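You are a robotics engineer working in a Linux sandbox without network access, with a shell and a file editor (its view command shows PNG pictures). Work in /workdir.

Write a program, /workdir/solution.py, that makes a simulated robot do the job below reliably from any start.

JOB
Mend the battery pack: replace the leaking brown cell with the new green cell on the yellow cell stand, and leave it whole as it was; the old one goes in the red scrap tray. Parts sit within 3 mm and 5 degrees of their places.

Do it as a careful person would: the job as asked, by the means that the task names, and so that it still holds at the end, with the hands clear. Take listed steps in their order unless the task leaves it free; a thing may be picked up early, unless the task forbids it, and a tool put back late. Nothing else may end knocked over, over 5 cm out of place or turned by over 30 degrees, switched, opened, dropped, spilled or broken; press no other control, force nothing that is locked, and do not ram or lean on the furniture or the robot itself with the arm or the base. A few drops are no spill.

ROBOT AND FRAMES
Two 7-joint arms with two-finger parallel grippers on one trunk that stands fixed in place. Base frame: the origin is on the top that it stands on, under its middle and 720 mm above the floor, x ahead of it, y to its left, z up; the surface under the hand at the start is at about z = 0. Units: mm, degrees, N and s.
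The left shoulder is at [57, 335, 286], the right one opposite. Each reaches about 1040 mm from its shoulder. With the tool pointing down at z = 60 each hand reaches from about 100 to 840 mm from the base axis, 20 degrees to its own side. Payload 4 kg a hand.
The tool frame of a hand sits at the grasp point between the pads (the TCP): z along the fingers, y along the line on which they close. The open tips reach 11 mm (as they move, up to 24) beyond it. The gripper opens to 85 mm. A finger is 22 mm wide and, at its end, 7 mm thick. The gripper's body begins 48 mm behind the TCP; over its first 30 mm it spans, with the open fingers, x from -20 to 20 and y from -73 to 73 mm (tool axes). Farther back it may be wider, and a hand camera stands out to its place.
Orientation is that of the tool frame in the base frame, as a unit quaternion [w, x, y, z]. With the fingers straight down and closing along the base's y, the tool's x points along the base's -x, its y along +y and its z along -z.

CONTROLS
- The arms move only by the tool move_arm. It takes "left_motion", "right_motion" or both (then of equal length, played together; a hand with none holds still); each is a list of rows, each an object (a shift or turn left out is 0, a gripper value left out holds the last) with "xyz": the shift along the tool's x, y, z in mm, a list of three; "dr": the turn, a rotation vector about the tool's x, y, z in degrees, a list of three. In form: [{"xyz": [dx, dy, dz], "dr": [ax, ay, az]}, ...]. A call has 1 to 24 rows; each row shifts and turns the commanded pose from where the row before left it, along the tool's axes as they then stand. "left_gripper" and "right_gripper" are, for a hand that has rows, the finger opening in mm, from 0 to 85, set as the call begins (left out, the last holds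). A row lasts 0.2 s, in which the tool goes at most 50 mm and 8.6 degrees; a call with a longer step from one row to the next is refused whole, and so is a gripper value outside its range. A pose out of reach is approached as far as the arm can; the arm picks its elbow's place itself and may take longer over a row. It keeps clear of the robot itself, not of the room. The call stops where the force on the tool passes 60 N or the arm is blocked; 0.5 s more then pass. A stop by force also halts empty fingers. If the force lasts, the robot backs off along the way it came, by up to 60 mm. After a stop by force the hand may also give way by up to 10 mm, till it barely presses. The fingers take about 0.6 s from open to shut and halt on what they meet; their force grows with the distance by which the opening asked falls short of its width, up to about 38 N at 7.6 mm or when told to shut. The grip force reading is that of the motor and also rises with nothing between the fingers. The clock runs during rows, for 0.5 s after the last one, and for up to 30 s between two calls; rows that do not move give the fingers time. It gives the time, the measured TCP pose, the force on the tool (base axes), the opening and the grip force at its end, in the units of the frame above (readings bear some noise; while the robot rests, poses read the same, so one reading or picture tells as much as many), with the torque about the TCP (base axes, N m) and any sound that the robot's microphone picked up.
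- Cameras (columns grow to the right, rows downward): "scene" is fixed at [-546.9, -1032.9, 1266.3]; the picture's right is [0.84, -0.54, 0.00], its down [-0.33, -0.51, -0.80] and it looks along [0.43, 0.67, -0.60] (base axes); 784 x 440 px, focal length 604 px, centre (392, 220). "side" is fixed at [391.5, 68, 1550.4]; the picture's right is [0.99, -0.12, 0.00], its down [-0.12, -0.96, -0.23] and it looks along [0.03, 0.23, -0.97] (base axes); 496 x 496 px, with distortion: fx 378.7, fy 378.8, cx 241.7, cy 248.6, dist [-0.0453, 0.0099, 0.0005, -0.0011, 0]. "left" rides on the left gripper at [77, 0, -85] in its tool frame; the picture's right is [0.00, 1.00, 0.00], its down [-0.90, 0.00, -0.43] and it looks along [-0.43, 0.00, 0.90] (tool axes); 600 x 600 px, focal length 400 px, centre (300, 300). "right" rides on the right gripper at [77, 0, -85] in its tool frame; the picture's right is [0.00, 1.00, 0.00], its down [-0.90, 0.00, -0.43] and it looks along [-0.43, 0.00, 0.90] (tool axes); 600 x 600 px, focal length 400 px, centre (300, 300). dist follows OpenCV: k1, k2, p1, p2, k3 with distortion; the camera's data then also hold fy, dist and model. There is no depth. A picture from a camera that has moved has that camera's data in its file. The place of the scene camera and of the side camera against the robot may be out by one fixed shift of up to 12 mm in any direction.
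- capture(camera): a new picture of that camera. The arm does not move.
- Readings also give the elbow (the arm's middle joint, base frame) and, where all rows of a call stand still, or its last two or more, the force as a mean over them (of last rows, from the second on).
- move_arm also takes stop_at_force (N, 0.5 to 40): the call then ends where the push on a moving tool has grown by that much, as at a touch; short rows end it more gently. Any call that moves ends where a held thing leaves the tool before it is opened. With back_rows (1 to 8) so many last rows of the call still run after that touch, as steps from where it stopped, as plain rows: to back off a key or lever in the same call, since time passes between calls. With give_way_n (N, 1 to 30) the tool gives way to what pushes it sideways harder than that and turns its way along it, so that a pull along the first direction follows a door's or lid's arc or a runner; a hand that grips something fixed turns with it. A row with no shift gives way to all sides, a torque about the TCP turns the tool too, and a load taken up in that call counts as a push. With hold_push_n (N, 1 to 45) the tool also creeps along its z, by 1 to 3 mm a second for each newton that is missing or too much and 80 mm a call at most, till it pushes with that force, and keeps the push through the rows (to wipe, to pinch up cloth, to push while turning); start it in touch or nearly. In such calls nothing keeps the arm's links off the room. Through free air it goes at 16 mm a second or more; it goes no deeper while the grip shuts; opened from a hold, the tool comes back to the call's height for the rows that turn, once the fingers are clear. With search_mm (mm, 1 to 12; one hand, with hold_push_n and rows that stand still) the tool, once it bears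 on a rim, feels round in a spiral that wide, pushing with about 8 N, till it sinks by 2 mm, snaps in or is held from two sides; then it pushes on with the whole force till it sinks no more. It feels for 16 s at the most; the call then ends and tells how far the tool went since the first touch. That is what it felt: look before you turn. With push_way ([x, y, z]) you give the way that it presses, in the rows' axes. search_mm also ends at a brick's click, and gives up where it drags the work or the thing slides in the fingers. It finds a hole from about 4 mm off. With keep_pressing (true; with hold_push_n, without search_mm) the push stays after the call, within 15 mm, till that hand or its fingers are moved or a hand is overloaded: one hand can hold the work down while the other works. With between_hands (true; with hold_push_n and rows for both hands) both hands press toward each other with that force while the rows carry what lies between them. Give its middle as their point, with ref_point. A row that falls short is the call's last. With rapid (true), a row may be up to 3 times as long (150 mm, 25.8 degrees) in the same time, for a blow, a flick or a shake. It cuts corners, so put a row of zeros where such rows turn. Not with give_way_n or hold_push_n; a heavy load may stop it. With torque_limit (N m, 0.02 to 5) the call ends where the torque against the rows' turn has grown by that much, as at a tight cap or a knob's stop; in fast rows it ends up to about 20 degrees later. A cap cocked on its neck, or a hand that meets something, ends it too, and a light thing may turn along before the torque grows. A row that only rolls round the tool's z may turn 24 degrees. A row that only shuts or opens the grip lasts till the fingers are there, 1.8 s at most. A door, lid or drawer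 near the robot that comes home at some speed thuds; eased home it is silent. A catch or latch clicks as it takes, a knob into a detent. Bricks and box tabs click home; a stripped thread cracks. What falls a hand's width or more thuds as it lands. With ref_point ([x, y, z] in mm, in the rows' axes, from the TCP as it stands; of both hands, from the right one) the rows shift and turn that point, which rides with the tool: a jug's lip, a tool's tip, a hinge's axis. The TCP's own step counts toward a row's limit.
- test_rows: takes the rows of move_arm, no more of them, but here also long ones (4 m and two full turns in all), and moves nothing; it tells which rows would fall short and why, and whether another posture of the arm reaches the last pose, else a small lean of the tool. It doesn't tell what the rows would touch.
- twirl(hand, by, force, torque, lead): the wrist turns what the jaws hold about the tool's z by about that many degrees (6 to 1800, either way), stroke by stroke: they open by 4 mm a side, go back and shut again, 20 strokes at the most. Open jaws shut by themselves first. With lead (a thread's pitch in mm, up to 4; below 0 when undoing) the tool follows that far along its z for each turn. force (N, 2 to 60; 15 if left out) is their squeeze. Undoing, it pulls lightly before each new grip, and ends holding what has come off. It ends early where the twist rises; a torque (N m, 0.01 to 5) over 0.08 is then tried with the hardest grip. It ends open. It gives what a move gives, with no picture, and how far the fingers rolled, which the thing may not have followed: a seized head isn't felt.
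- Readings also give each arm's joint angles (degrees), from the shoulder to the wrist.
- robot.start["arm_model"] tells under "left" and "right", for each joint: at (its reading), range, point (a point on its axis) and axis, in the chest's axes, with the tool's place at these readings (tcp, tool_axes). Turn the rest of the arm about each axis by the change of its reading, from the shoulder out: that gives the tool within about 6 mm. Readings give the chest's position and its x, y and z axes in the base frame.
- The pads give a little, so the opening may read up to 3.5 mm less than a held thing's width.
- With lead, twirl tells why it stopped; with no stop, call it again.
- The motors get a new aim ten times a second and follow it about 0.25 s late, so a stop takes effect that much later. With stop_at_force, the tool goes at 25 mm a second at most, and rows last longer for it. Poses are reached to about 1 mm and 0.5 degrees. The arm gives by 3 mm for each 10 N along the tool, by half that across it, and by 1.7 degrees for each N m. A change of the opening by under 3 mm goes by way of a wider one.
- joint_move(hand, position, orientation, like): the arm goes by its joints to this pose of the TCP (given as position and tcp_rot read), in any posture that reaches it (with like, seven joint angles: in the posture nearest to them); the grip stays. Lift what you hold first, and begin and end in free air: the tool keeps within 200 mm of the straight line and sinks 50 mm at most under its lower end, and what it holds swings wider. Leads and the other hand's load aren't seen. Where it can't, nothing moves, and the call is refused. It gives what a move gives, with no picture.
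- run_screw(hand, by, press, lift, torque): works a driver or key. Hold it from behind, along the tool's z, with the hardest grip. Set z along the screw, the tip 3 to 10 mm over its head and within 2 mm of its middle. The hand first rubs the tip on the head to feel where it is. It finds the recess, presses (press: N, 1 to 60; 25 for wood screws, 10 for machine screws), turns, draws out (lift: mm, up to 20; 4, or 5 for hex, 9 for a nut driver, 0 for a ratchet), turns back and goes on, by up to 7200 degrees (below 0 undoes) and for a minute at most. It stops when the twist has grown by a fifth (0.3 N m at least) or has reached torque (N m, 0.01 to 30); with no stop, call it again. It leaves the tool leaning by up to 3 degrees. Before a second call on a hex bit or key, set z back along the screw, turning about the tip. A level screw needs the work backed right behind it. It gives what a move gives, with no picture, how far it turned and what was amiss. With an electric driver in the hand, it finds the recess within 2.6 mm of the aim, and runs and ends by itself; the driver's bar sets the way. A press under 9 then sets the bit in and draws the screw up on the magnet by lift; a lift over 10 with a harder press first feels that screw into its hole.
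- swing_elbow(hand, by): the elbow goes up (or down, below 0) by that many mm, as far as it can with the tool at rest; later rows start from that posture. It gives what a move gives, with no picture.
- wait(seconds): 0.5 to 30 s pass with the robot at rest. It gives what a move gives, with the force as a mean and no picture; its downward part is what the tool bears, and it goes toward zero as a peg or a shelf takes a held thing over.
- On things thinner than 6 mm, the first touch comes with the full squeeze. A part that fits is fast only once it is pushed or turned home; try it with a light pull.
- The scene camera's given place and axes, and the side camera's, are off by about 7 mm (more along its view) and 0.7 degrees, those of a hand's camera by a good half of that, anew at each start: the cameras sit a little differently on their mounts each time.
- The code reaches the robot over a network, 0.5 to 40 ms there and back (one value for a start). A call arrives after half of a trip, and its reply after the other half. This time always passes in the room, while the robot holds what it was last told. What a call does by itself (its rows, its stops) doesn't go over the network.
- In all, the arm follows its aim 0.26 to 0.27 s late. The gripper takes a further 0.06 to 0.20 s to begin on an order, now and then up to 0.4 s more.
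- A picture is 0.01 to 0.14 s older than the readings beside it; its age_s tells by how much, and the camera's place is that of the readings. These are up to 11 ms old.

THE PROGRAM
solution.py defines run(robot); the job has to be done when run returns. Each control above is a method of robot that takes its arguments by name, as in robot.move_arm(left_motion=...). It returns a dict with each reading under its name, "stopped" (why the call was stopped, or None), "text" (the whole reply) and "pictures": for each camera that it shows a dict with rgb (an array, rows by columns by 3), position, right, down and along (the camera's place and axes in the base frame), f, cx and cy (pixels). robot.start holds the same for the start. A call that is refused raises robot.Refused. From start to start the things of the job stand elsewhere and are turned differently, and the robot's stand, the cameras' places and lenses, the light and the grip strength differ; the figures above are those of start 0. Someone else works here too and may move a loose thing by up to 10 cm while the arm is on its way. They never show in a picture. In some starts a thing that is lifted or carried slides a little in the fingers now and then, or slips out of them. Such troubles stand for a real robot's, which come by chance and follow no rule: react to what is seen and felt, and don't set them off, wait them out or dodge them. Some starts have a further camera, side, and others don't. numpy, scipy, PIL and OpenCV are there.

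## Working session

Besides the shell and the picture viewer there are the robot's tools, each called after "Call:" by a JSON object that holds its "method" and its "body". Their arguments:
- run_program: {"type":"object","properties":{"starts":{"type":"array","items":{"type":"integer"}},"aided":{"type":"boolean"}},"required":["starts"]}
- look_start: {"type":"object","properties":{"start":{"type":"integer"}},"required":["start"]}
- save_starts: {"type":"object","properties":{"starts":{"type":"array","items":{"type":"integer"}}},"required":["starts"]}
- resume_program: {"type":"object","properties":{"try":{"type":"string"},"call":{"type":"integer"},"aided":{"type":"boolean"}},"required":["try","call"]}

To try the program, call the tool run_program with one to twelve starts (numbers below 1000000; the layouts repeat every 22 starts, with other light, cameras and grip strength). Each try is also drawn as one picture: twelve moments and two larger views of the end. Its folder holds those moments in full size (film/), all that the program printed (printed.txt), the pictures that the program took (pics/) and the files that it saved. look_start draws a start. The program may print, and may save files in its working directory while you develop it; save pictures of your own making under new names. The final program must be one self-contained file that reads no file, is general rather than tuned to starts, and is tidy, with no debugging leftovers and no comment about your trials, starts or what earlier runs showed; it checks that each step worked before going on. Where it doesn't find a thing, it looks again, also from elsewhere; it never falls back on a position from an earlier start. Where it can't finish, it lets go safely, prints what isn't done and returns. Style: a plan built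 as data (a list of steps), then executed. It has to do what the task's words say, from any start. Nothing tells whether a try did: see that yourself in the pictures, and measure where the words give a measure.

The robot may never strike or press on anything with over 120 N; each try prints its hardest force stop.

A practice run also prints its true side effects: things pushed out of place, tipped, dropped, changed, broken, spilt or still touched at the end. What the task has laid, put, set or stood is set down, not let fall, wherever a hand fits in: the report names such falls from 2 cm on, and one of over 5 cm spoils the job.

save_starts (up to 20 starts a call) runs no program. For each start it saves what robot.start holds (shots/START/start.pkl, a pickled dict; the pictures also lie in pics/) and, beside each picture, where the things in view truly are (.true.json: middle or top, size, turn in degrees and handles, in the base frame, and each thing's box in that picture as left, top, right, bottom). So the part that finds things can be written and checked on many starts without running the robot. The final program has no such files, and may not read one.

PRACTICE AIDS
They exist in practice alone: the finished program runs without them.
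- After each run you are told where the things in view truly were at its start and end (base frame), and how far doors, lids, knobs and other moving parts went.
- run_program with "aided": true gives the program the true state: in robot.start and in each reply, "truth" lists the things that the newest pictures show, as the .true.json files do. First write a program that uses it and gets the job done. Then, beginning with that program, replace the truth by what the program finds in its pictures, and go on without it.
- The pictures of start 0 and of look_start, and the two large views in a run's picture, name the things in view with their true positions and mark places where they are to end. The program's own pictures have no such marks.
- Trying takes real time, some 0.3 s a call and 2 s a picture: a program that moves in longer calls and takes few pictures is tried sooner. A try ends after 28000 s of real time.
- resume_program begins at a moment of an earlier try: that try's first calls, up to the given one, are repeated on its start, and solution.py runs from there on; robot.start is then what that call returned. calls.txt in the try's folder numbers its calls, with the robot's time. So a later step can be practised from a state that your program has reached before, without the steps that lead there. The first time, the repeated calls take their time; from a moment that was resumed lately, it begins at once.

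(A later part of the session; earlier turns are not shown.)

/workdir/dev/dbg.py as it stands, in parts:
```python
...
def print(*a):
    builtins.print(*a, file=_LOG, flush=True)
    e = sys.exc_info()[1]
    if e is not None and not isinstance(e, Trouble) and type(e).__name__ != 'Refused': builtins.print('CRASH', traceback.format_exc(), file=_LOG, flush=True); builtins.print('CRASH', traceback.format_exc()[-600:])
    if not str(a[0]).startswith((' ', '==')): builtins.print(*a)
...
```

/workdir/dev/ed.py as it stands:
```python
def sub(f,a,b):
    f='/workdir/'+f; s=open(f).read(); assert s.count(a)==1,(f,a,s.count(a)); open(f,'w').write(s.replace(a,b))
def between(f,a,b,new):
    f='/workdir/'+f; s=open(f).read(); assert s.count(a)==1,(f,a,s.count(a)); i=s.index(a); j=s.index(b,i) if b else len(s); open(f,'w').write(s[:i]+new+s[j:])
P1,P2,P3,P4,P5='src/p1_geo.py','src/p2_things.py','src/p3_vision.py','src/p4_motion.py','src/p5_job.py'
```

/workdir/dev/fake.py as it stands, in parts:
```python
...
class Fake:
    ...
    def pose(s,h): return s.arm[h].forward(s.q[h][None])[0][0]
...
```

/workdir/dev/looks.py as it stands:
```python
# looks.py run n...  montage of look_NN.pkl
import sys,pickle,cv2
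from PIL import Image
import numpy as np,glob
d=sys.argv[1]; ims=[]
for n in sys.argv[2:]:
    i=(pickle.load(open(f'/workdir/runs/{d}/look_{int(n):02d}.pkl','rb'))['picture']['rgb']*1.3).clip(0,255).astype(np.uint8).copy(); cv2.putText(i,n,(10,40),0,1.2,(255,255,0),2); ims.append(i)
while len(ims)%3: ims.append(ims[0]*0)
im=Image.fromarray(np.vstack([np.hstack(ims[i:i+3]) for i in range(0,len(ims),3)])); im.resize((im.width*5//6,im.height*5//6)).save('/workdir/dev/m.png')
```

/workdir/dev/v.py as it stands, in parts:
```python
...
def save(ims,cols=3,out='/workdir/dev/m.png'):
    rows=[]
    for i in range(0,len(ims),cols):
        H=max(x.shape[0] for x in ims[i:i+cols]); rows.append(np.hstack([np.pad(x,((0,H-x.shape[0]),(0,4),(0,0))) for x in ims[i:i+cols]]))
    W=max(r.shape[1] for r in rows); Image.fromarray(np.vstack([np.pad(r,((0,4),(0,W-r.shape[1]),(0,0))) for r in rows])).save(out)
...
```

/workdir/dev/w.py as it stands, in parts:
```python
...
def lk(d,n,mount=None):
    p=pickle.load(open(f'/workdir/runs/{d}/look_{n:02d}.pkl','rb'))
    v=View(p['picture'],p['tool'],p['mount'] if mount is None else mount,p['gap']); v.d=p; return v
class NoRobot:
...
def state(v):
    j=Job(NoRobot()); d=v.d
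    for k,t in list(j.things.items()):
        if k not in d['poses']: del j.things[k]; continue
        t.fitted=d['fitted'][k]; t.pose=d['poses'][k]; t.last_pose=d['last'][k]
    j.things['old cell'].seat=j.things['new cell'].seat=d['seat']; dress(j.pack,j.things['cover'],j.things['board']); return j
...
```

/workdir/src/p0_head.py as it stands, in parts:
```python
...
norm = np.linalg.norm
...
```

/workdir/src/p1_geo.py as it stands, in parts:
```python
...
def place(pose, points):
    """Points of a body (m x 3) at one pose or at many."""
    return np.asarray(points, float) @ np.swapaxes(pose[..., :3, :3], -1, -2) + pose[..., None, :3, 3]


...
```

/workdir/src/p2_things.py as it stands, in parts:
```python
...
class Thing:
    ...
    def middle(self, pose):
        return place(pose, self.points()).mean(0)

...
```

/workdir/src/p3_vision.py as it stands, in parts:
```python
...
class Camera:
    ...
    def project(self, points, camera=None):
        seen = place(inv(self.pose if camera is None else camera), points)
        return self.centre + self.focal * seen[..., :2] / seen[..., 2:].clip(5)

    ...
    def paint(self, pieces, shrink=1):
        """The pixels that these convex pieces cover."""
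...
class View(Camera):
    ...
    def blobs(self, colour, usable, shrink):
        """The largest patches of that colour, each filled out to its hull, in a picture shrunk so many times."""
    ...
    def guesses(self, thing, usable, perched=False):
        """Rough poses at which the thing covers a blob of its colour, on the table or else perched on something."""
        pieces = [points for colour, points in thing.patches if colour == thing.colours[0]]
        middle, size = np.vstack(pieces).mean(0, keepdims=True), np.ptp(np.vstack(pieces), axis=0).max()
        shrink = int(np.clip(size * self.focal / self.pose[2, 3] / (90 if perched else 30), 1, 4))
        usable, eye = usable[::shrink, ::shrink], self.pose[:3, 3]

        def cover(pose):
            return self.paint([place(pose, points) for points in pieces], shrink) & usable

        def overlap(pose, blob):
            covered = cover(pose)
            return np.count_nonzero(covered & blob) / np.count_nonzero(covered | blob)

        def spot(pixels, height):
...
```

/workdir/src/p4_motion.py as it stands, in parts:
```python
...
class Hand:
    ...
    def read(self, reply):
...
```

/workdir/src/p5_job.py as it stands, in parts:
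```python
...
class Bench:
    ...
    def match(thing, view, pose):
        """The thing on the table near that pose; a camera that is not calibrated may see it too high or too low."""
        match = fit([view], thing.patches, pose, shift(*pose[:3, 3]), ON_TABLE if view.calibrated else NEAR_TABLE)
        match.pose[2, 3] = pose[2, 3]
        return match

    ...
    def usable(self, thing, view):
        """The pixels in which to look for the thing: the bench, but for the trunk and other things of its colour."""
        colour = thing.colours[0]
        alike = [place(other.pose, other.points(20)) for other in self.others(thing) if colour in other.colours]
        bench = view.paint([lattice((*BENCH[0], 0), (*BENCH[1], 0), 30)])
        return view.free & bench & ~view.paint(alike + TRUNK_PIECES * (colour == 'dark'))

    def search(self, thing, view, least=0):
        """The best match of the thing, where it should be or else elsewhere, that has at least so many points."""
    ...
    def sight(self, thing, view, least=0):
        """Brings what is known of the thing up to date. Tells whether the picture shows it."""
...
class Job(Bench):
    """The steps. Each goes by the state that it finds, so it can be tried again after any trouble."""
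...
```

View /workdir/dev/m.png

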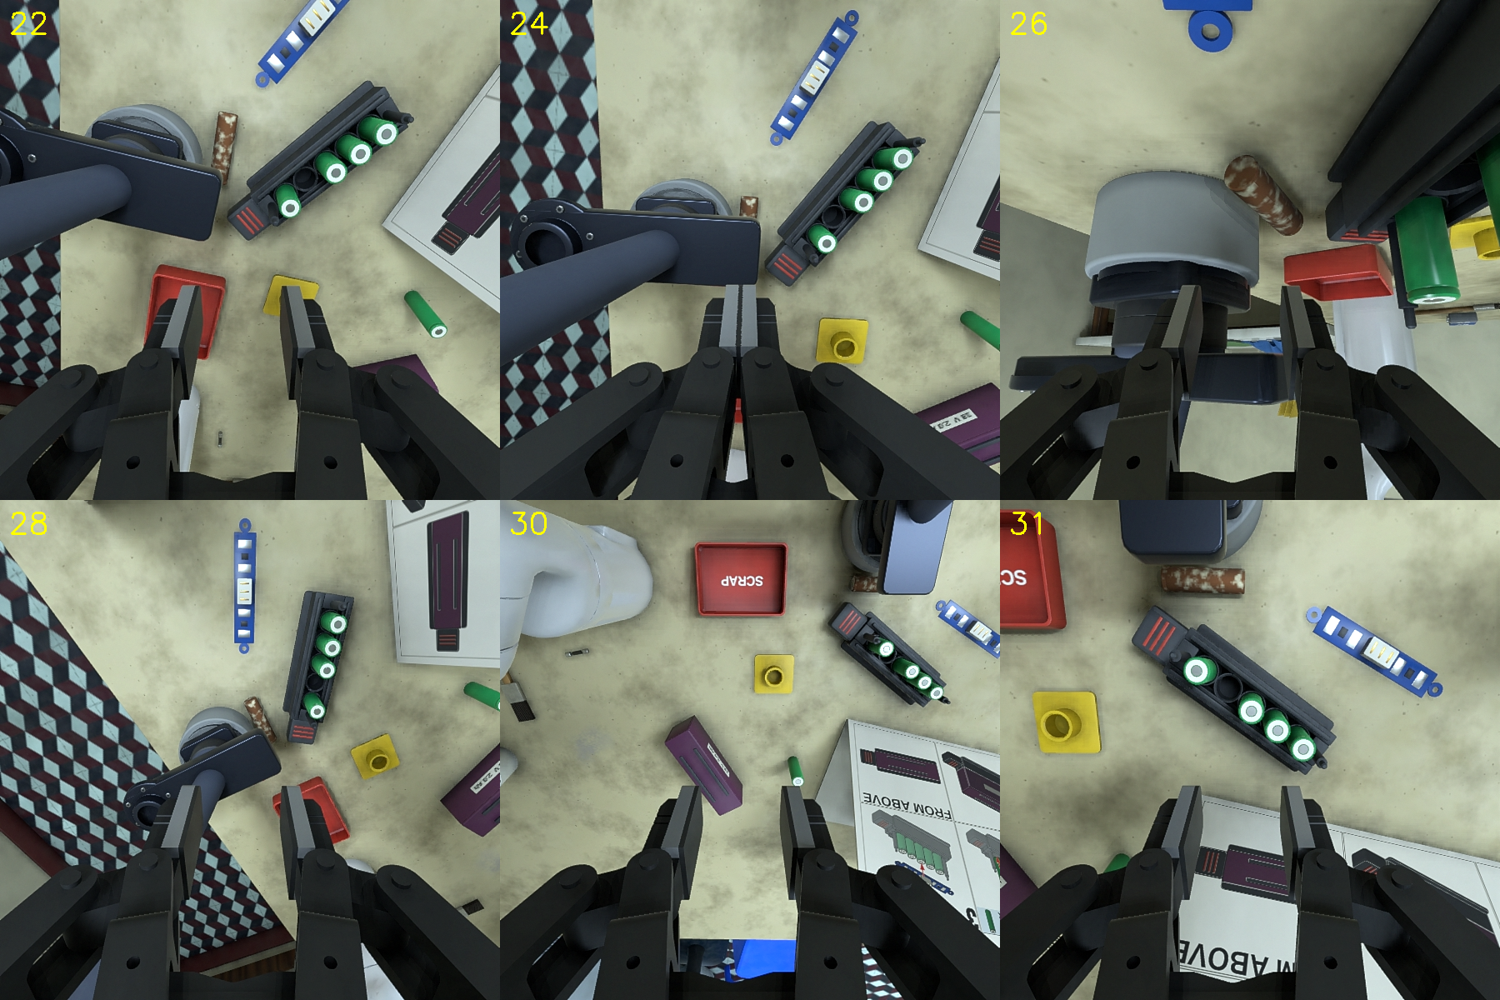

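```bash
cd /workdir; python dev/looks.py 045_start2274 1 2 3 4 9 11; cp dev/m.png dev/m1.png; python dev/looks.py 045_start2260 62 63 64 29 32 38
```

```text
(no output)
```

View /workdir/dev/m1.png

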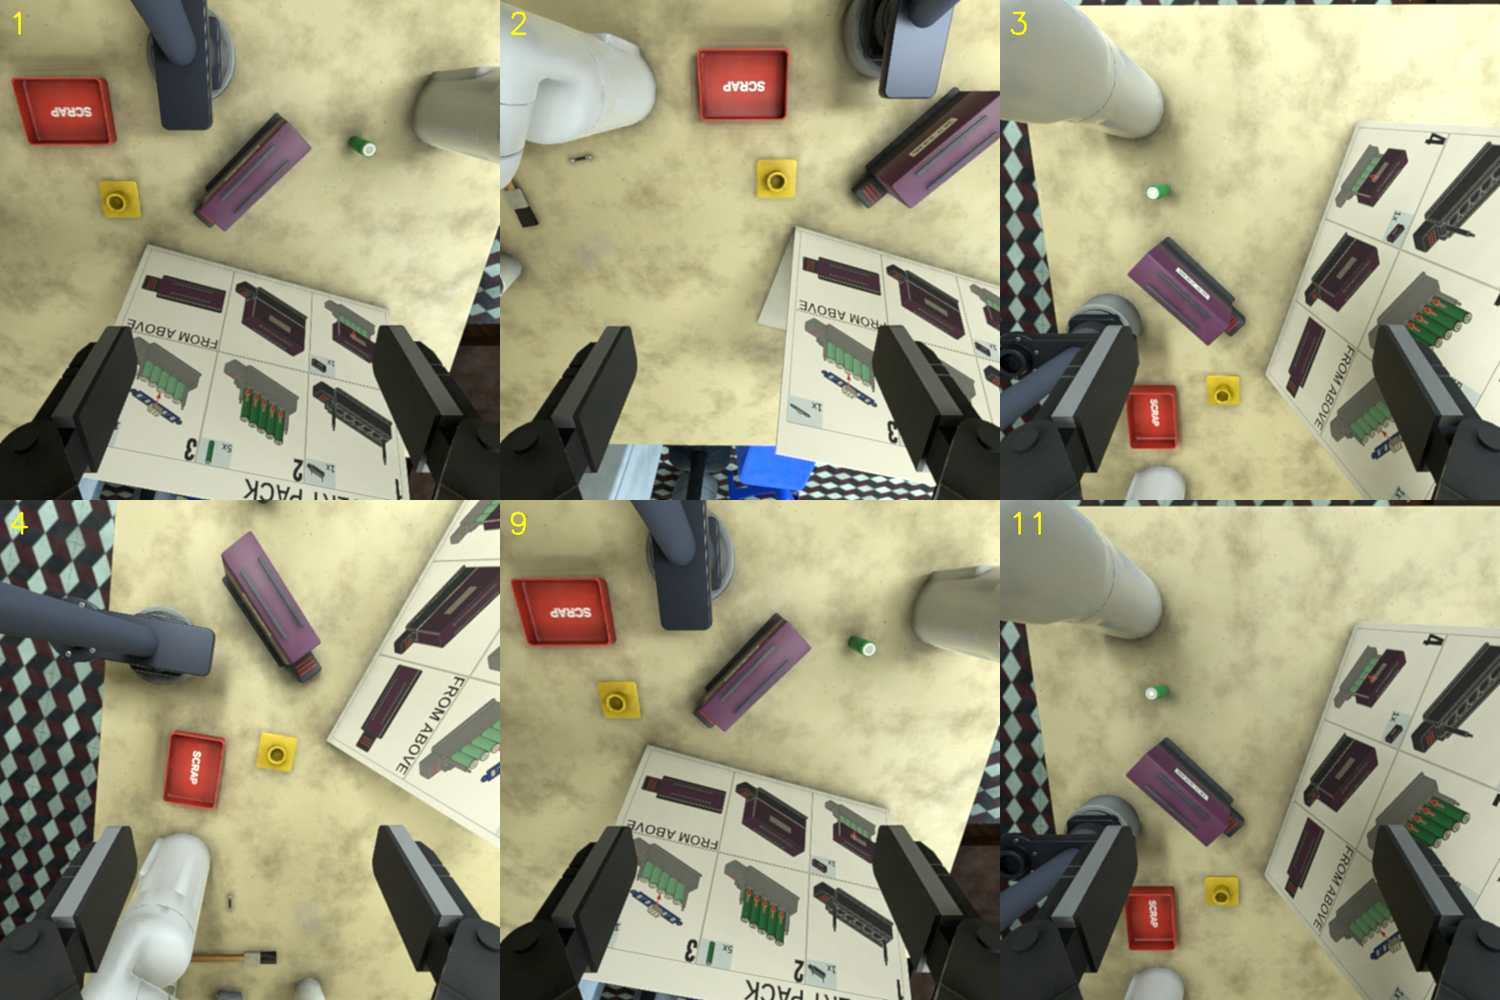

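View /workdir/dev/m.png

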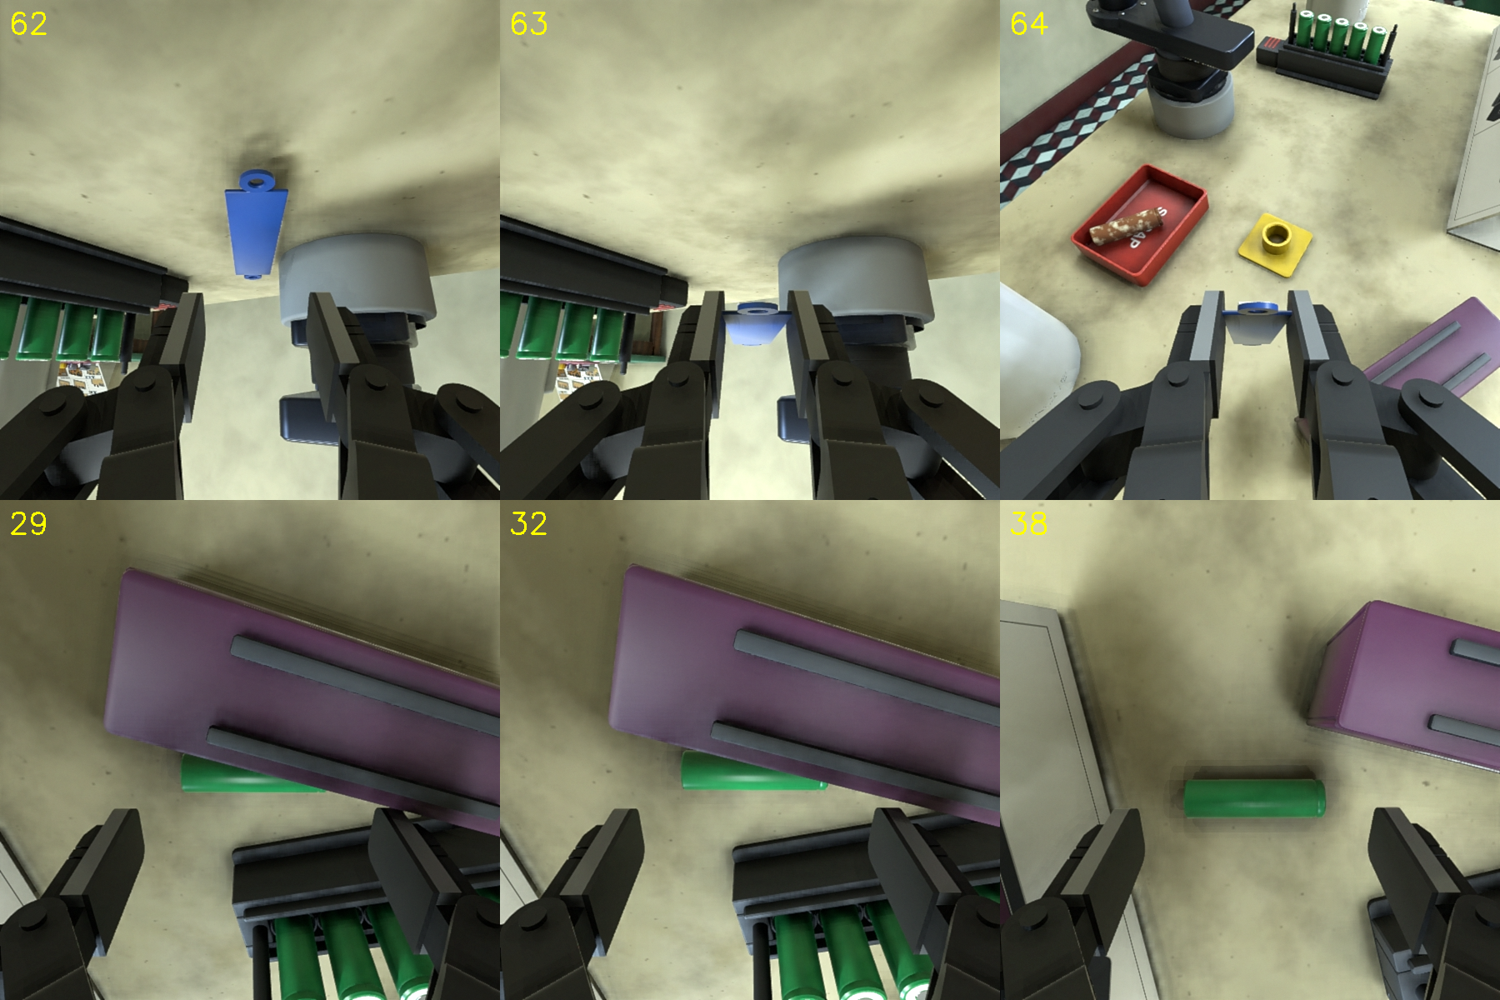

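```bash
cd /workdir; cat > dev/t.py <<'E'
exec(open('/workdir/dev/w.py').read())
ims=[]
for n in (1,3,9,11):
    v=lk('045_start2274',n); v.calibrated=False; j=state(v)
    if n==1:
        for k in ('leaflet','pack'): j.sight(j.things[k],v)
    t=j.things['new cell']; t.pose=None; t.last_pose=None
    us=j.usable(t,v); g=v.guesses(t,us)
    px=v.project(np.array([[101,212,32.]]))[0]; print(n,px,len(g),'usable',us[int(px[1]),int(px[0])], [b.sum() for b in v.blobs('green',us,1)])
    for p in g:
        m=j.match(t,v,p); print('  ',p[:3,3],p[2,2],m.share,m.count,m.pose[:3,3])
    x,y=px.astype(int); sl=np.s_[max(y-40,0):y+40,x-40:x+40]
    ims.append(np.vstack([v.rgb[sl],np.dstack([v.maps['green'][sl],v.maps['white'][sl],us[sl]])*255]))
im=np.hstack(ims).astype(np.uint8); Image.fromarray(cv2.resize(im,None,fx=4,fy=4,interpolation=0)).save('/workdir/dev/m.png')
E
python dev/t.py; grep -l "not found: new cell" runs/*/log.txt | wc -l; ls runs | wc -l; grep -h "#1 new cell" runs/04*/log.txt | awk '{print $4,$5}' | sort | uniq -c | sort -k2 | head -60 | column -c 200
```

```text
1 [429.8 169. ] 0 usable True [np.int64(268)]
3 [188.6 222.5] 0 usable True [np.int64(206)]
9 [429.7 168.8] 0 usable True [np.int64(258)]
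11 [186.7 222.8] 2 usable True [np.int64(217)]
   [114.7 206.2   0. ] 0.9999999999999999 0.7142857142857143 20 [103.7 203.7   0. ]
   [114.7 206.2  65. ] -0.9999999999999999 0.36 9 [118.4 206.1  65. ]
2
181bash: column: command not found
```

View /workdir/dev/m.png

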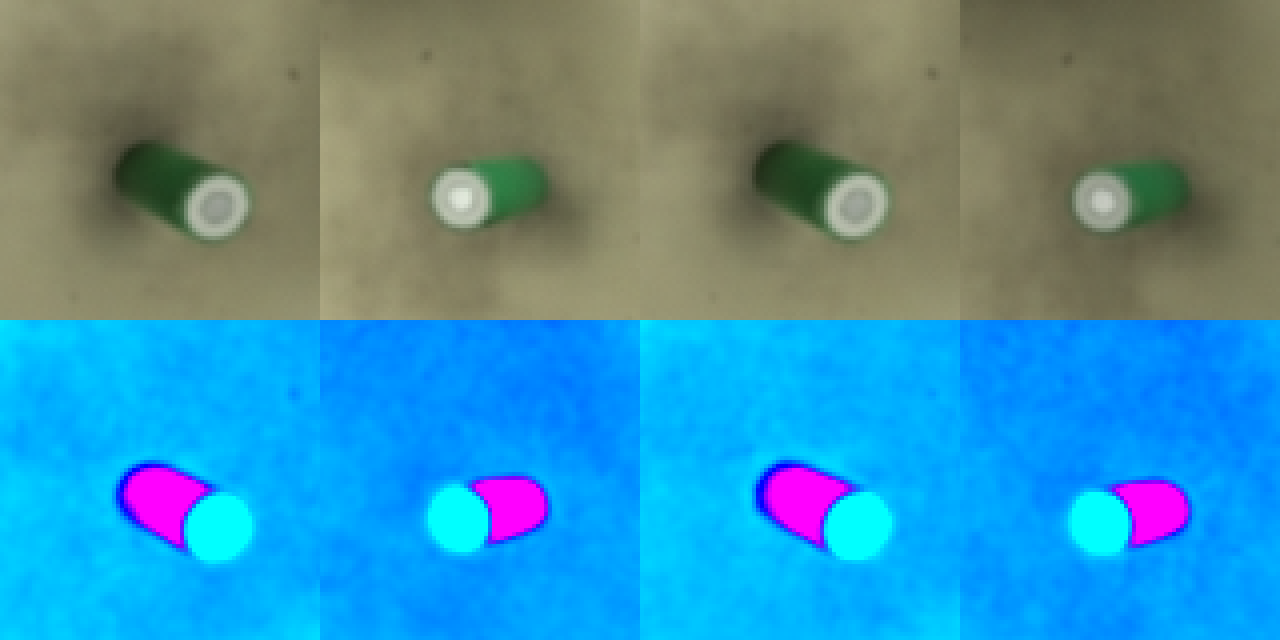

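```bash
cd /workdir; cat > dev/evalcell.py <<'E'
exec(open('/workdir/dev/w.py').read())
import collections
res=collections.Counter(); bad=[]
for d in sorted(glob.glob('/workdir/runs/0[34]*')):
    d=os.path.basename(d); j=None; true=None
    for n in (1,2,3):
        try: v=lk(d,n)
        except Exception: break
        if v.d.get('calibrated',True) or not v.d['truth']: break
        v.calibrated=False
        if j is None: j=Job(NoRobot())
        for k in ('leaflet','pack'):
            if j.things[k].pose is None: j.sight(j.things[k],v)
        ts=[t for t in v.d['truth'] if t['name']=='green cell' and t['centre'][2]<35]
        t=j.things['new cell']; t.pose=t.last_pose=None
        m=j.search(t,v)
        if not ts:
            if m: res['false']+=1; bad.append((d,n,'false',m.pose[:3,3],m.share,m.count))
            continue
        c=np.array(ts[0]['centre']); px=v.project(c[None])
        if not (v.read(v.free,px[None])>0.9).all(): continue
        if not m: res['miss']+=1; bad.append((d,n,'miss',c,px[0]))
        elif norm(t.middle(m.pose)-c)>18 or (abs(m.pose[2,2])>0.5)!=(ts[0]['tilt']<45) or m.pose[2,2]<-0.5: res['wrong']+=1; bad.append((d,n,'wrong',c,t.middle(m.pose),m.pose[2,2],round(m.share,2),m.count))
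        else: res['ok']+=1; res['low']+=m.count<20
print(res)
for b in bad: print(*b)
E
timeout 560 python dev/evalcell.py
```

```text
Counter({'ok': 197, 'miss': 58, 'low': np.int64(0)})
030_start4 2 miss [ 124. -107.   33.] [347.6 162.4]
032_start0 1 miss [248.  41.  33.] [275.5 288.9]
032_start1 1 miss [242.  -5.  33.] [237.1 285.1]
032_start5 2 miss [ 153. -203.   33.] [260.  188.7]
033_start0 1 miss [248.  41.  33.] [275.9 290.2]
033_start1 1 miss [242.  -5.  33.] [237.4 284.9]
033_start5 2 miss [ 153. -203.   33.] [260.4 189.8]
035_start0 1 miss [248.  41.  33.] [275.9 290.2]
035_start23 1 miss [242.  -5.  33.] [237.9 284.5]
035_start58 2 miss [ 177. -189.   33.] [273.1 210.9]
037_start1100 1 miss [248.  41.  33.] [276.3 290.7]
037_start1101 1 miss [242.  -5.  33.] [237.2 286.1]
037_start1104 2 miss [ 124. -107.   33.] [348.5 162.3]
037_start1105 2 miss [ 153. -203.   33.] [260.8 190.8]
037_start1107 2 miss [ 202. -196.   33.] [268.2 233.2]
037_start1108 1 miss [101. 212.  33.] [431.1 168.6]
038_start1122 1 miss [248.  41.  33.] [274.3 290.7]
038_start1128 2 miss [ 120. -105.   33.] [349.7 158.2]
038_start1133 1 miss [100. 148.  33.] [372.  167.3]
038_start1136 2 miss [ 177. -189.   33.] [273.5 210.6]
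038_start1141 1 miss [219. 166.  33.] [379.1 271.7]
038_start1141 2 miss [219. 166.  33.] [576.1 247.6]
038_start1141 3 miss [219. 166.  33.] [290.3 262. ]
039_start2200 1 miss [248.  41.  33.] [274.  290.2]
039_start2201 1 miss [242.  -5.  33.] [236.7 284.7]
039_start2204 2 miss [ 124. -107.   33.] [347.5 161.5]
039_start2205 2 miss [ 153. -203.   33.] [260.1 189.8]
039_start2206 2 miss [ 120. -105.   33.] [350.  157.1]
039_start2208 1 miss [101. 212.  33.] [430.1 168.9]
040_start2204 2 miss [ 124. -107.   33.] [347.8 161.1]
040_start2211 1 miss [100. 148.  33.] [371.7 168. ]
040_start2214 2 miss [ 177. -189.   33.] [272.7 211.9]
040_start2218 2 miss [ 171. -214.   33.] [251.4 207.3]
040_start2219 1 miss [219. 166.  33.] [379.8 265.2]
040_start2219 2 miss [219. 166.  33.] [576.  247.3]
040_start2219 3 miss [219. 166.  33.] [291.  262.5]
040_start2221 1 miss [99. 68. 33.] [297.7 166.2]
041_start2222 1 miss [248.  41.  33.] [276.5 290.8]
041_start2226 2 miss [ 124. -107.   33.] [348.5 162.1]
041_start2227 2 miss [ 153. -203.   33.] [261.1 190.7]
041_start2228 2 miss [ 120. -105.   33.] [350.5 158.1]
041_start2230 1 miss [101. 212.  33.] [430.9 168.3]
042_start2233 1 miss [100. 148.  33.] [371.  168.4]
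042_start2236 2 miss [ 177. -189.   33.] [274.9 210.4]
042_start2240 2 miss [ 171. -214.   33.] [250.6 205.7]
042_start2241 2 miss [219. 166.  33.] [576.2 246.8]
042_start2243 1 miss [99. 68. 33.] [297.7 166.3]
044_start2258 2 miss [ 177. -189.   33.] [273.2 210.8]
044_start2262 2 miss [ 171. -214.   33.] [252.1 207.5]
044_start2263 2 miss [219. 166.  33.] [575.4 246.7]
044_start2265 1 miss [99. 68. 33.] [297.3 166.7]
044_start2266 1 miss [248.  41.  33.] [275.1 289.9]
045_start2265 1 miss [99. 68. 33.] [297.3 166.5]
045_start2270 2 miss [ 124. -107.   33.] [348.5 162.4]
045_start2271 2 miss [ 153. -203.   33.] [260.6 189. ]
045_start2272 2 miss [ 120. -105.   33.] [350.4 158.9]
045_start2274 1 miss [101. 212.  33.] [430.1 169.1]
045_start2274 3 miss [101. 212.  33.] [188.3 222.5]
```

```bash
cd /workdir; cat > dev/t0.py <<'E'
exec(open('/workdir/dev/ed.py').read())
sub(P3,"""        pieces = [points for colour, points in thing.patches if colour == thing.colours[0]]
""","""        pieces, caps = ([points for colour, points in thing.patches if colour == wanted]
                        for wanted in (thing.colours[0], 'white'))
""")
sub(P3,"""        def cover(pose):
            return self.paint([place(pose, points) for points in pieces], shrink) & usable

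        def overlap(pose, blob):
            covered = cover(pose)
            return np.count_nonzero(covered & blob) / np.count_nonzero(covered | blob)
""","""        def cover(pose, parts=pieces):
            return self.paint([place(pose, points) for points in parts], shrink) & usable

        def overlap(pose, blob):
            \"\"\"A white cap may be missing from the blob, as the rim round it is thin.\"\"\"
            covered = cover(pose)
            return np.count_nonzero(covered & blob) / np.count_nonzero(covered & ~cover(pose, caps) | blob)
""")
E
python dev/t0.py; timeout 560 python dev/evalcell.py
```

```text
Counter({'ok': 243, 'low': np.int64(32), 'miss': 12})
030_start4 2 miss [ 124. -107.   33.] [347.6 162.4]
038_start1141 2 miss [219. 166.  33.] [576.1 247.6]
039_start2204 2 miss [ 124. -107.   33.] [347.5 161.5]
039_start2206 2 miss [ 120. -105.   33.] [350.  157.1]
040_start2204 2 miss [ 124. -107.   33.] [347.8 161.1]
040_start2211 1 miss [100. 148.  33.] [371.7 168. ]
040_start2219 1 miss [219. 166.  33.] [379.8 265.2]
040_start2219 2 miss [219. 166.  33.] [576.  247.3]
041_start2226 2 miss [ 124. -107.   33.] [348.5 162.1]
041_start2228 2 miss [ 120. -105.   33.] [350.5 158.1]
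042_start2241 2 miss [219. 166.  33.] [576.2 246.8]
044_start2263 2 miss [219. 166.  33.] [575.4 246.7]
```

```bash
cd /workdir; python - <<'E'
import re,glob,numpy as np
for f in sorted(glob.glob('runs/0[34]*/log.txt')):
    for l in open(f):
        m=re.search(r'held (.*?) ([\d.]+) n(\d+) d \[(.*?)\] \[(.*?)\] err \[(.*?)\]',l)
        if m:
            d=np.array(m[4].split(),float); e=np.array(m[6].split(),float)
            if abs(d).max()>0.5 and (int(m[3])<60 or np.linalg.norm(e)>2.8): print(f[5:18],l.strip()[:150])
E
```

```text
030_start10/l #26 held new cell 0.50 n54 d [ 1.1 -0.  -1.1  0.1  1.4 -0. ] [112.3 176.2  61.8] err [1.3 1.2 1.8] yaw -128.6/-107.0 tilt 1.7/0
030_start10/l #27 held new cell 0.57 n79 d [ 12.    0.3 -12.2  -0.2   9.6   0. ] [122.  187.1  76.3] err [12.  15.1 14.3] yaw -128.2/-106.0 tilt 9.4/2
030_start10/l #28 held new cell 0.52 n74 d [ 3.9  1.  -4.5 -1.2 -0.3  0.2] [115.6 176.1  76.9] err [17.6 19.1 13.9] yaw -128.1/-106.0 tilt 1.0/11
030_start10/l #29 held new cell 0.50 n72 d [ 1.4  0.5 -2.1 -0.9 -0.6  0.2] [113.1 175.9  78.8] err [19.1 19.9 15.8] yaw -128.2/-106.0 tilt 1.2/11
030_start10/l #30 held new cell 0.56 n80 d [-1.5 -0.4  2.5 -0.2  1.1  0. ] [110.3 173.   76.7] err [18.3 18.  13.7] yaw -128.6/-106.0 tilt 0.8/11
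030_start10/l #31 held new cell 0.49 n69 d [-0.6  0.1  0.5 -0.3 -0.3  0.1] [110.5 173.7  76.1] err [17.5 17.7 13.1] yaw -128.1/-105.0 tilt 0.4/11
030_start10/l #32 held new cell 0.52 n74 d [ 0.  -0.   0.8 -0.2  1.   0. ] [109.6 173.4  75.6] err [17.6 18.4 12.6] yaw -128.1/-105.0 tilt 1.1/11
030_start12/l #28 held new cell 0.92 n90 d [  8.2   0.1  -0.5  -0.1 -11.3   0.1] [ 315.2 -276.6   75.6] err [ 0.2 -2.6 -1.4] yaw 89.8/167.0 tilt 11.5/4
030_start4/lo #25 held new cell 0.43 n70 d [ 9.4  0.1 -1.   0.  16.2 -0. ] [138.6 207.1  61.6] err [17.6 -4.9  0.6] yaw 164.4/87.0 tilt 15.9/0
030_start4/lo #26 held new cell 0.54 n90 d [ 7.8 -2.1 -8.7  0.9 -6.1 -0.4] [131.1 212.   60.6] err [ 4.1 -1.  23.6] yaw 165.1/-15.0 tilt 6.0/0
030_start4/lo #27 held new cell 0.53 n92 d [ 0.8 -0.8 -0.3  0.5  1.9 -0.2] [125.3 211.   64.5] err [26.3 -4.   1.5] yaw 164.9/87.0 tilt 1.6/10
030_start4/lo #28 held new cell 0.56 n95 d [ 0.3  0.5 -0.4  0.  -1.  -0. ] [120.6 210.   63.7] err [ 2.6 -1.  26.7] yaw 164.8/-16.0 tilt 0.6/0
030_start4/lo #29 held new cell 0.59 n114 d [ 6.3  3.1 23.7 -0.4  1.   0.2] [120.3 210.   38.3] err [ 2.3 -1.   1.3] yaw 164.8/-16.0 tilt 1.0/0
030_start60/l #18 held old cell 0.60 n51 d [-0.4  0.6 -0.2 -0.   0.4 -0. ] [ 94.1 159.1 125.2] err [-0.9  0.1  0.2] yaw -176.0/-176.0 tilt 0.4/0
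030_start61/l #18 held old cell 0.65 n59 d [ 0.3 -0.6 -0.3 -0.3  0.2 -0.1] [123.8 153.  126. ] err [-0.2 -0.  -0. ] yaw -108.8/-109.0 tilt 0.5/0
032_start0/lo #23 held new cell 0.65 n64 d [ 4.7  0.4 -5.6  0.2 -2.5  0. ] [245.8  40.4  82.9] err [-3.2 -1.6  5.9] yaw 25.2/-26.0 tilt 2.6/1
032_start0/lo #25 held new cell 0.56 n55 d [-0.8 -0.1  1.   0.1 -0.4  0. ] [148.7  44.9  61.7] err [ 0.7  0.9 -1.3] yaw 73.7/22.0 tilt 0.3/0
032_start1/lo #23 held new cell 0.70 n83 d [ 3.4 -0.1 -3.5 -0.  -2.5  0. ] [239.3  -6.1  82.4] err [-2.7 -0.1  2.4] yaw 19.8/158.0 tilt 2.5/0
032_start3/lo #18 held old cell 0.66 n57 d [-0.7 -0.3  0.5 -0.2  0.1 -0. ] [174.4 165.8 124.1] err [ 0.4 -0.2 -0.9] yaw -88.1/-88.0 tilt 0.2/0
032_start5/lo #18 held old cell 0.48 n60 d [-3.5 -0.1 10.5  0.1 -2.3 -0. ] [120.8  31.7 117.4] err [-0.2 -7.3 -7.6] yaw -88.6/-89.0 tilt 2.3/0
032_start5/lo #19 held old cell 0.45 n57 d [-6.5 -0.2  4.1  0.1  5.6 -0. ] [121.1  37.4 123.1] err [ -0.9 -10.6  -9.9] yaw -88.6/-89.0 tilt 5.6/3
032_start5/lo #20 held old cell 0.46 n58 d [-2.9  0.  -0.3 -0.1  2.8  0.1] [  55.1 -176.8   70.9] err [ -0.9  -1.8 -15.1] yaw 49.5/49.0 tilt 64.9/59
032_start5/lo #21 held old cell 0.66 n62 d [-3.3 -0.1  3.  -0.1  2.7  0. ] [  57.7 -177.3   68. ] err [  0.7  -1.3 -18. ] yaw 69.9/69.0 tilt 64.5/56
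032_start5/lo #22 held old cell 0.60 n55 d [-1.3  0.1  0.8 -0.1  0.7  0.1] [  60.1 -186.4   70.4] err [  0.1  -0.4 -19.6] yaw 89.9/89.0 tilt 62.5/53
032_start5/lo #23 held old cell 0.70 n64 d [-1.  -0.2  0.3 -0.   1.2  0. ] [  54.7 -175.    70.7] err [  0.7  -0.  -19.3] yaw 50.5/50.0 tilt 63.1/53
032_start5/lo #24 held old cell 0.58 n51 d [-1.1  0.1  0.1 -0.2  1.2  0.1] [  59.2 -177.8   71.2] err [  0.2   0.2 -19.8] yaw 90.0/89.0 tilt 63.1/52
032_start5/lo #25 held old cell 0.43 n39 d [-3.3  0.2 -0.2 -0.2  4.2  0.2] [  59.6 -187.2   71.3] err [  0.6   0.8 -19.7] yaw 88.9/89.0 tilt 66.4/51
032_start5/lo #26 held old cell 0.33 n42 d [-0.3  0.1  0.8 -0.1 -0.4  0.1] [ 314.  -250.7   77. ] err [-19.    0.3  -7. ] yaw 179.9/180.0 tilt 0.6/16
035_start23/l #18 held old cell 0.52 n55 d [-2.8 -0.1  2.   0.3  0.1 -0.1] [122.4   8.5 123.6] err [-0.6 -1.5 -0.4] yaw -111.9/-112.0 tilt 0.1/0
037_start1105 #37 held new cell 0.58 n43 d [-2.1 -0.3  1.9  0.3 -2.5  0.1] [ 290.6 -147.1   75.7] err [ 0.6  2.9 -2.3] yaw 93.7/172.0 tilt 2.5/0
037_start1105 #38 held new cell 0.68 n50 d [ 1.7  0.  -1.9 -0.2  2.8 -0.1] [210.8  68.  137. ] err [-0.2 -0.   0. ] yaw 91.9/170.0 tilt 2.8/3
038_start1125 #23 held old cell 0.79 n57 d [-2.9  0.1  9.  -0.2  0.3 -0.1] [174.8 165.7 116. ] err [-0.2 -0.3 -0. ] yaw -88.3/-89.0 tilt 0.3/0
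038_start1132 #28 held old cell 0.53 n47 d [-1.6  0.1 -0.2 -0.1  6.4 -0. ] [  54.9 -177.1   68.6] err [-0.1 -0.1  0.6] yaw -129.8/116.0 tilt 55.5/55
038_start1135 #35 held new cell 0.91 n80 d [ 5.8  0.1 -7.9  0.2 -2.5  0. ] [ 391.7 -305.4   83.3] err [ 1.7 -3.4  5.3] yaw 113.5/-59.0 tilt 3.0/0
038_start1138 #33 held new cell 0.51 n41 d [-0.3 -0.  -0.9  0.1 -5.4  0.1] [156.7 114.2 100.9] err [-1.3  1.2 -1.1] yaw 137.3/-126.0 tilt 84.6/86
038_start1140 #23 held new cell 0.81 n43 d [-0.8 -0.3  1.2  0.  -1.5  0. ] [ 173.1 -213.2   76.1] err [ 1.1  0.8 -1.9] yaw 69.0/-25.0 tilt 1.1/0
038_start1140 #24 held new cell 1.00 n56 d [ 0.5 -0.  -0.5 -0.1  1.5 -0. ] [213.3  45.5 135.4] err [ 0.3 -0.5 -0.6] yaw -54.1/-148.0 tilt 1.6/2
039_start2207 #23 held new cell 0.75 n49 d [-0.9 -0.1  0.4  0.3 -1.9  0.2] [ 202.3 -193.7   77.4] err [ 0.3  1.3 -0.6] yaw 77.7/-131.0 tilt 1.5/0
040_start2215 #19 held old cell 0.74 n55 d [-0.9  0.2  3.3  0.1  4.2  0. ] [  53.3 -177.2   67.6] err [ 0.3 -0.2 -0.4] yaw -129.9/-130.0 tilt 57.9/58
040_start2218 #15 held board 1.00 n166 d [-0.1  0.  30.2 -0.  -0.   0. ] [ 289.6 -175.5   21.6] err [0.6 0.5 6.6] yaw -150.1/-150.0 tilt 0.0/0
041_start2223 #11 held cover 0.93 n444 d [-0.1  0.   4.3 -0.  -0.3 -0. ] [132.5  30.8 118.3] err [-0.5 -0.2 -4.7] yaw -111.2/-111.0 tilt 0.3/0
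042_start2235 #27 held old cell 0.65 n62 d [-0.9 -0.   2.7 -0.   0.1  0. ] [ 66.2 187.   51.1] err [ 0.2 -0.  -2.9] yaw 97.1/-99.0 tilt 90.0/90
042_start2241 #19 held old cell 0.85 n58 d [-0.5  0.   2.4  0.   4.   0. ] [  55.1 -185.4   68.7] err [-0.9 -1.4 -0.3] yaw -130.2/-130.0 tilt 58.0/58
042_start2243 #61 held cover 0.78 n72 d [-2.2  0.4 -0.5 -0.  -1.2 -0.4] [ 315.4 -256.6  134.5] err [ 1.4  2.4 -1.5] yaw 29.5/30.0 tilt 44.7/48
044_start2235 #48 held cover 0.95 n108 d [-2.1 -0.5  1.6 -0.   2.1  0.6] [ 367.9 -223.1  129.8] err [ 0.9  1.9 -3.2] yaw -150.5/-150.0 tilt 44.8/46
044_start2258 #11 held cover 0.99 n457 d [-1.2 -0.   5.3  0.  -0.1  0. ] [107.7 110.5 116.5] err [ 0.7 -0.5 -5.5] yaw -78.2/-78.0 tilt 0.2/0
044_start2258 #19 held old cell 0.70 n56 d [-0.2  0.1  2.   0.   4.2  0. ] [  54.3 -176.1   68.2] err [ 0.3 -0.1  0.2] yaw -130.0/-130.0 tilt 58.0/58
044_start2259 #41 held cover 0.89 n86 d [-1.7 -0.7  1.9 -0.1  1.   0.3] [ 369.3 -224.   132. ] err [ 1.3  2.  -3. ] yaw -150.5/-150.0 tilt 44.7/45
044_start2265 #35 held new cell 0.85 n45 d [-2.3  0.5  2.7 -0.   3.6 -0. ] [ 340.6 -273.    75. ] err [ 0.6  2.  -2. ] yaw -90.1/-130.0 tilt 3.5/1
044_start2265 #50 held cover 0.93 n79 d [-2.7  0.2  1.7 -0.  -2.5 -0.3] [ 317.3 -136.1  140.6] err [ 2.3  2.9 -1.4] yaw 34.4/34.0 tilt 47.9/49
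044_start2268 #28 held new cell 1.00 n41 d [-2.3  0.5  3.2  0.   7.1  0. ] [ 282.5 -136.2   51.2] err [-1.5  0.8 -3.8] yaw 114.6/-154.0 tilt 82.9/90
045_start2259 #14 held board 0.99 n168 d [ 0.3  0.4 -3.  -0.1  0.6  0.1] [153.9 203.3 126.5] err [-0.1 -0.7  3.5] yaw -34.4/-34.0 tilt 0.7/1
045_start2260 #64 held board 0.35 n16 d [-3.6  0.   7.6 -0.  11.2  0. ] [ 210.4 -223.8  116.2] err [-6.6 12.2  0.2] yaw 120.5/124.0 tilt 68.2/80
045_start2270 #34 held new cell 0.66 n55 d [-0.  -0.  -1.7  0.  -0.1  0. ] [ 390.  -250.    79.4] err [ 0.  -1.   1.4] yaw 118.8/-68.0 tilt 0.3/0
045_start2270 #54 held cover 0.89 n85 d [-1.2 -0.7  2.4 -0.1 -0.2  0.2] [ 370.5 -226.   133.8] err [ 1.5  2.  -2.2] yaw -152.1/-151.0 tilt 44.8/45
045_start2274 #30 held old cell 0.70 n52 d [-0.4  0.1  2.   0.1  1.9  0. ] [  54.7 -176.4   68.8] err [-0.3 -0.4  0.8] yaw -129.8/-130.0 tilt 60.2/60
```

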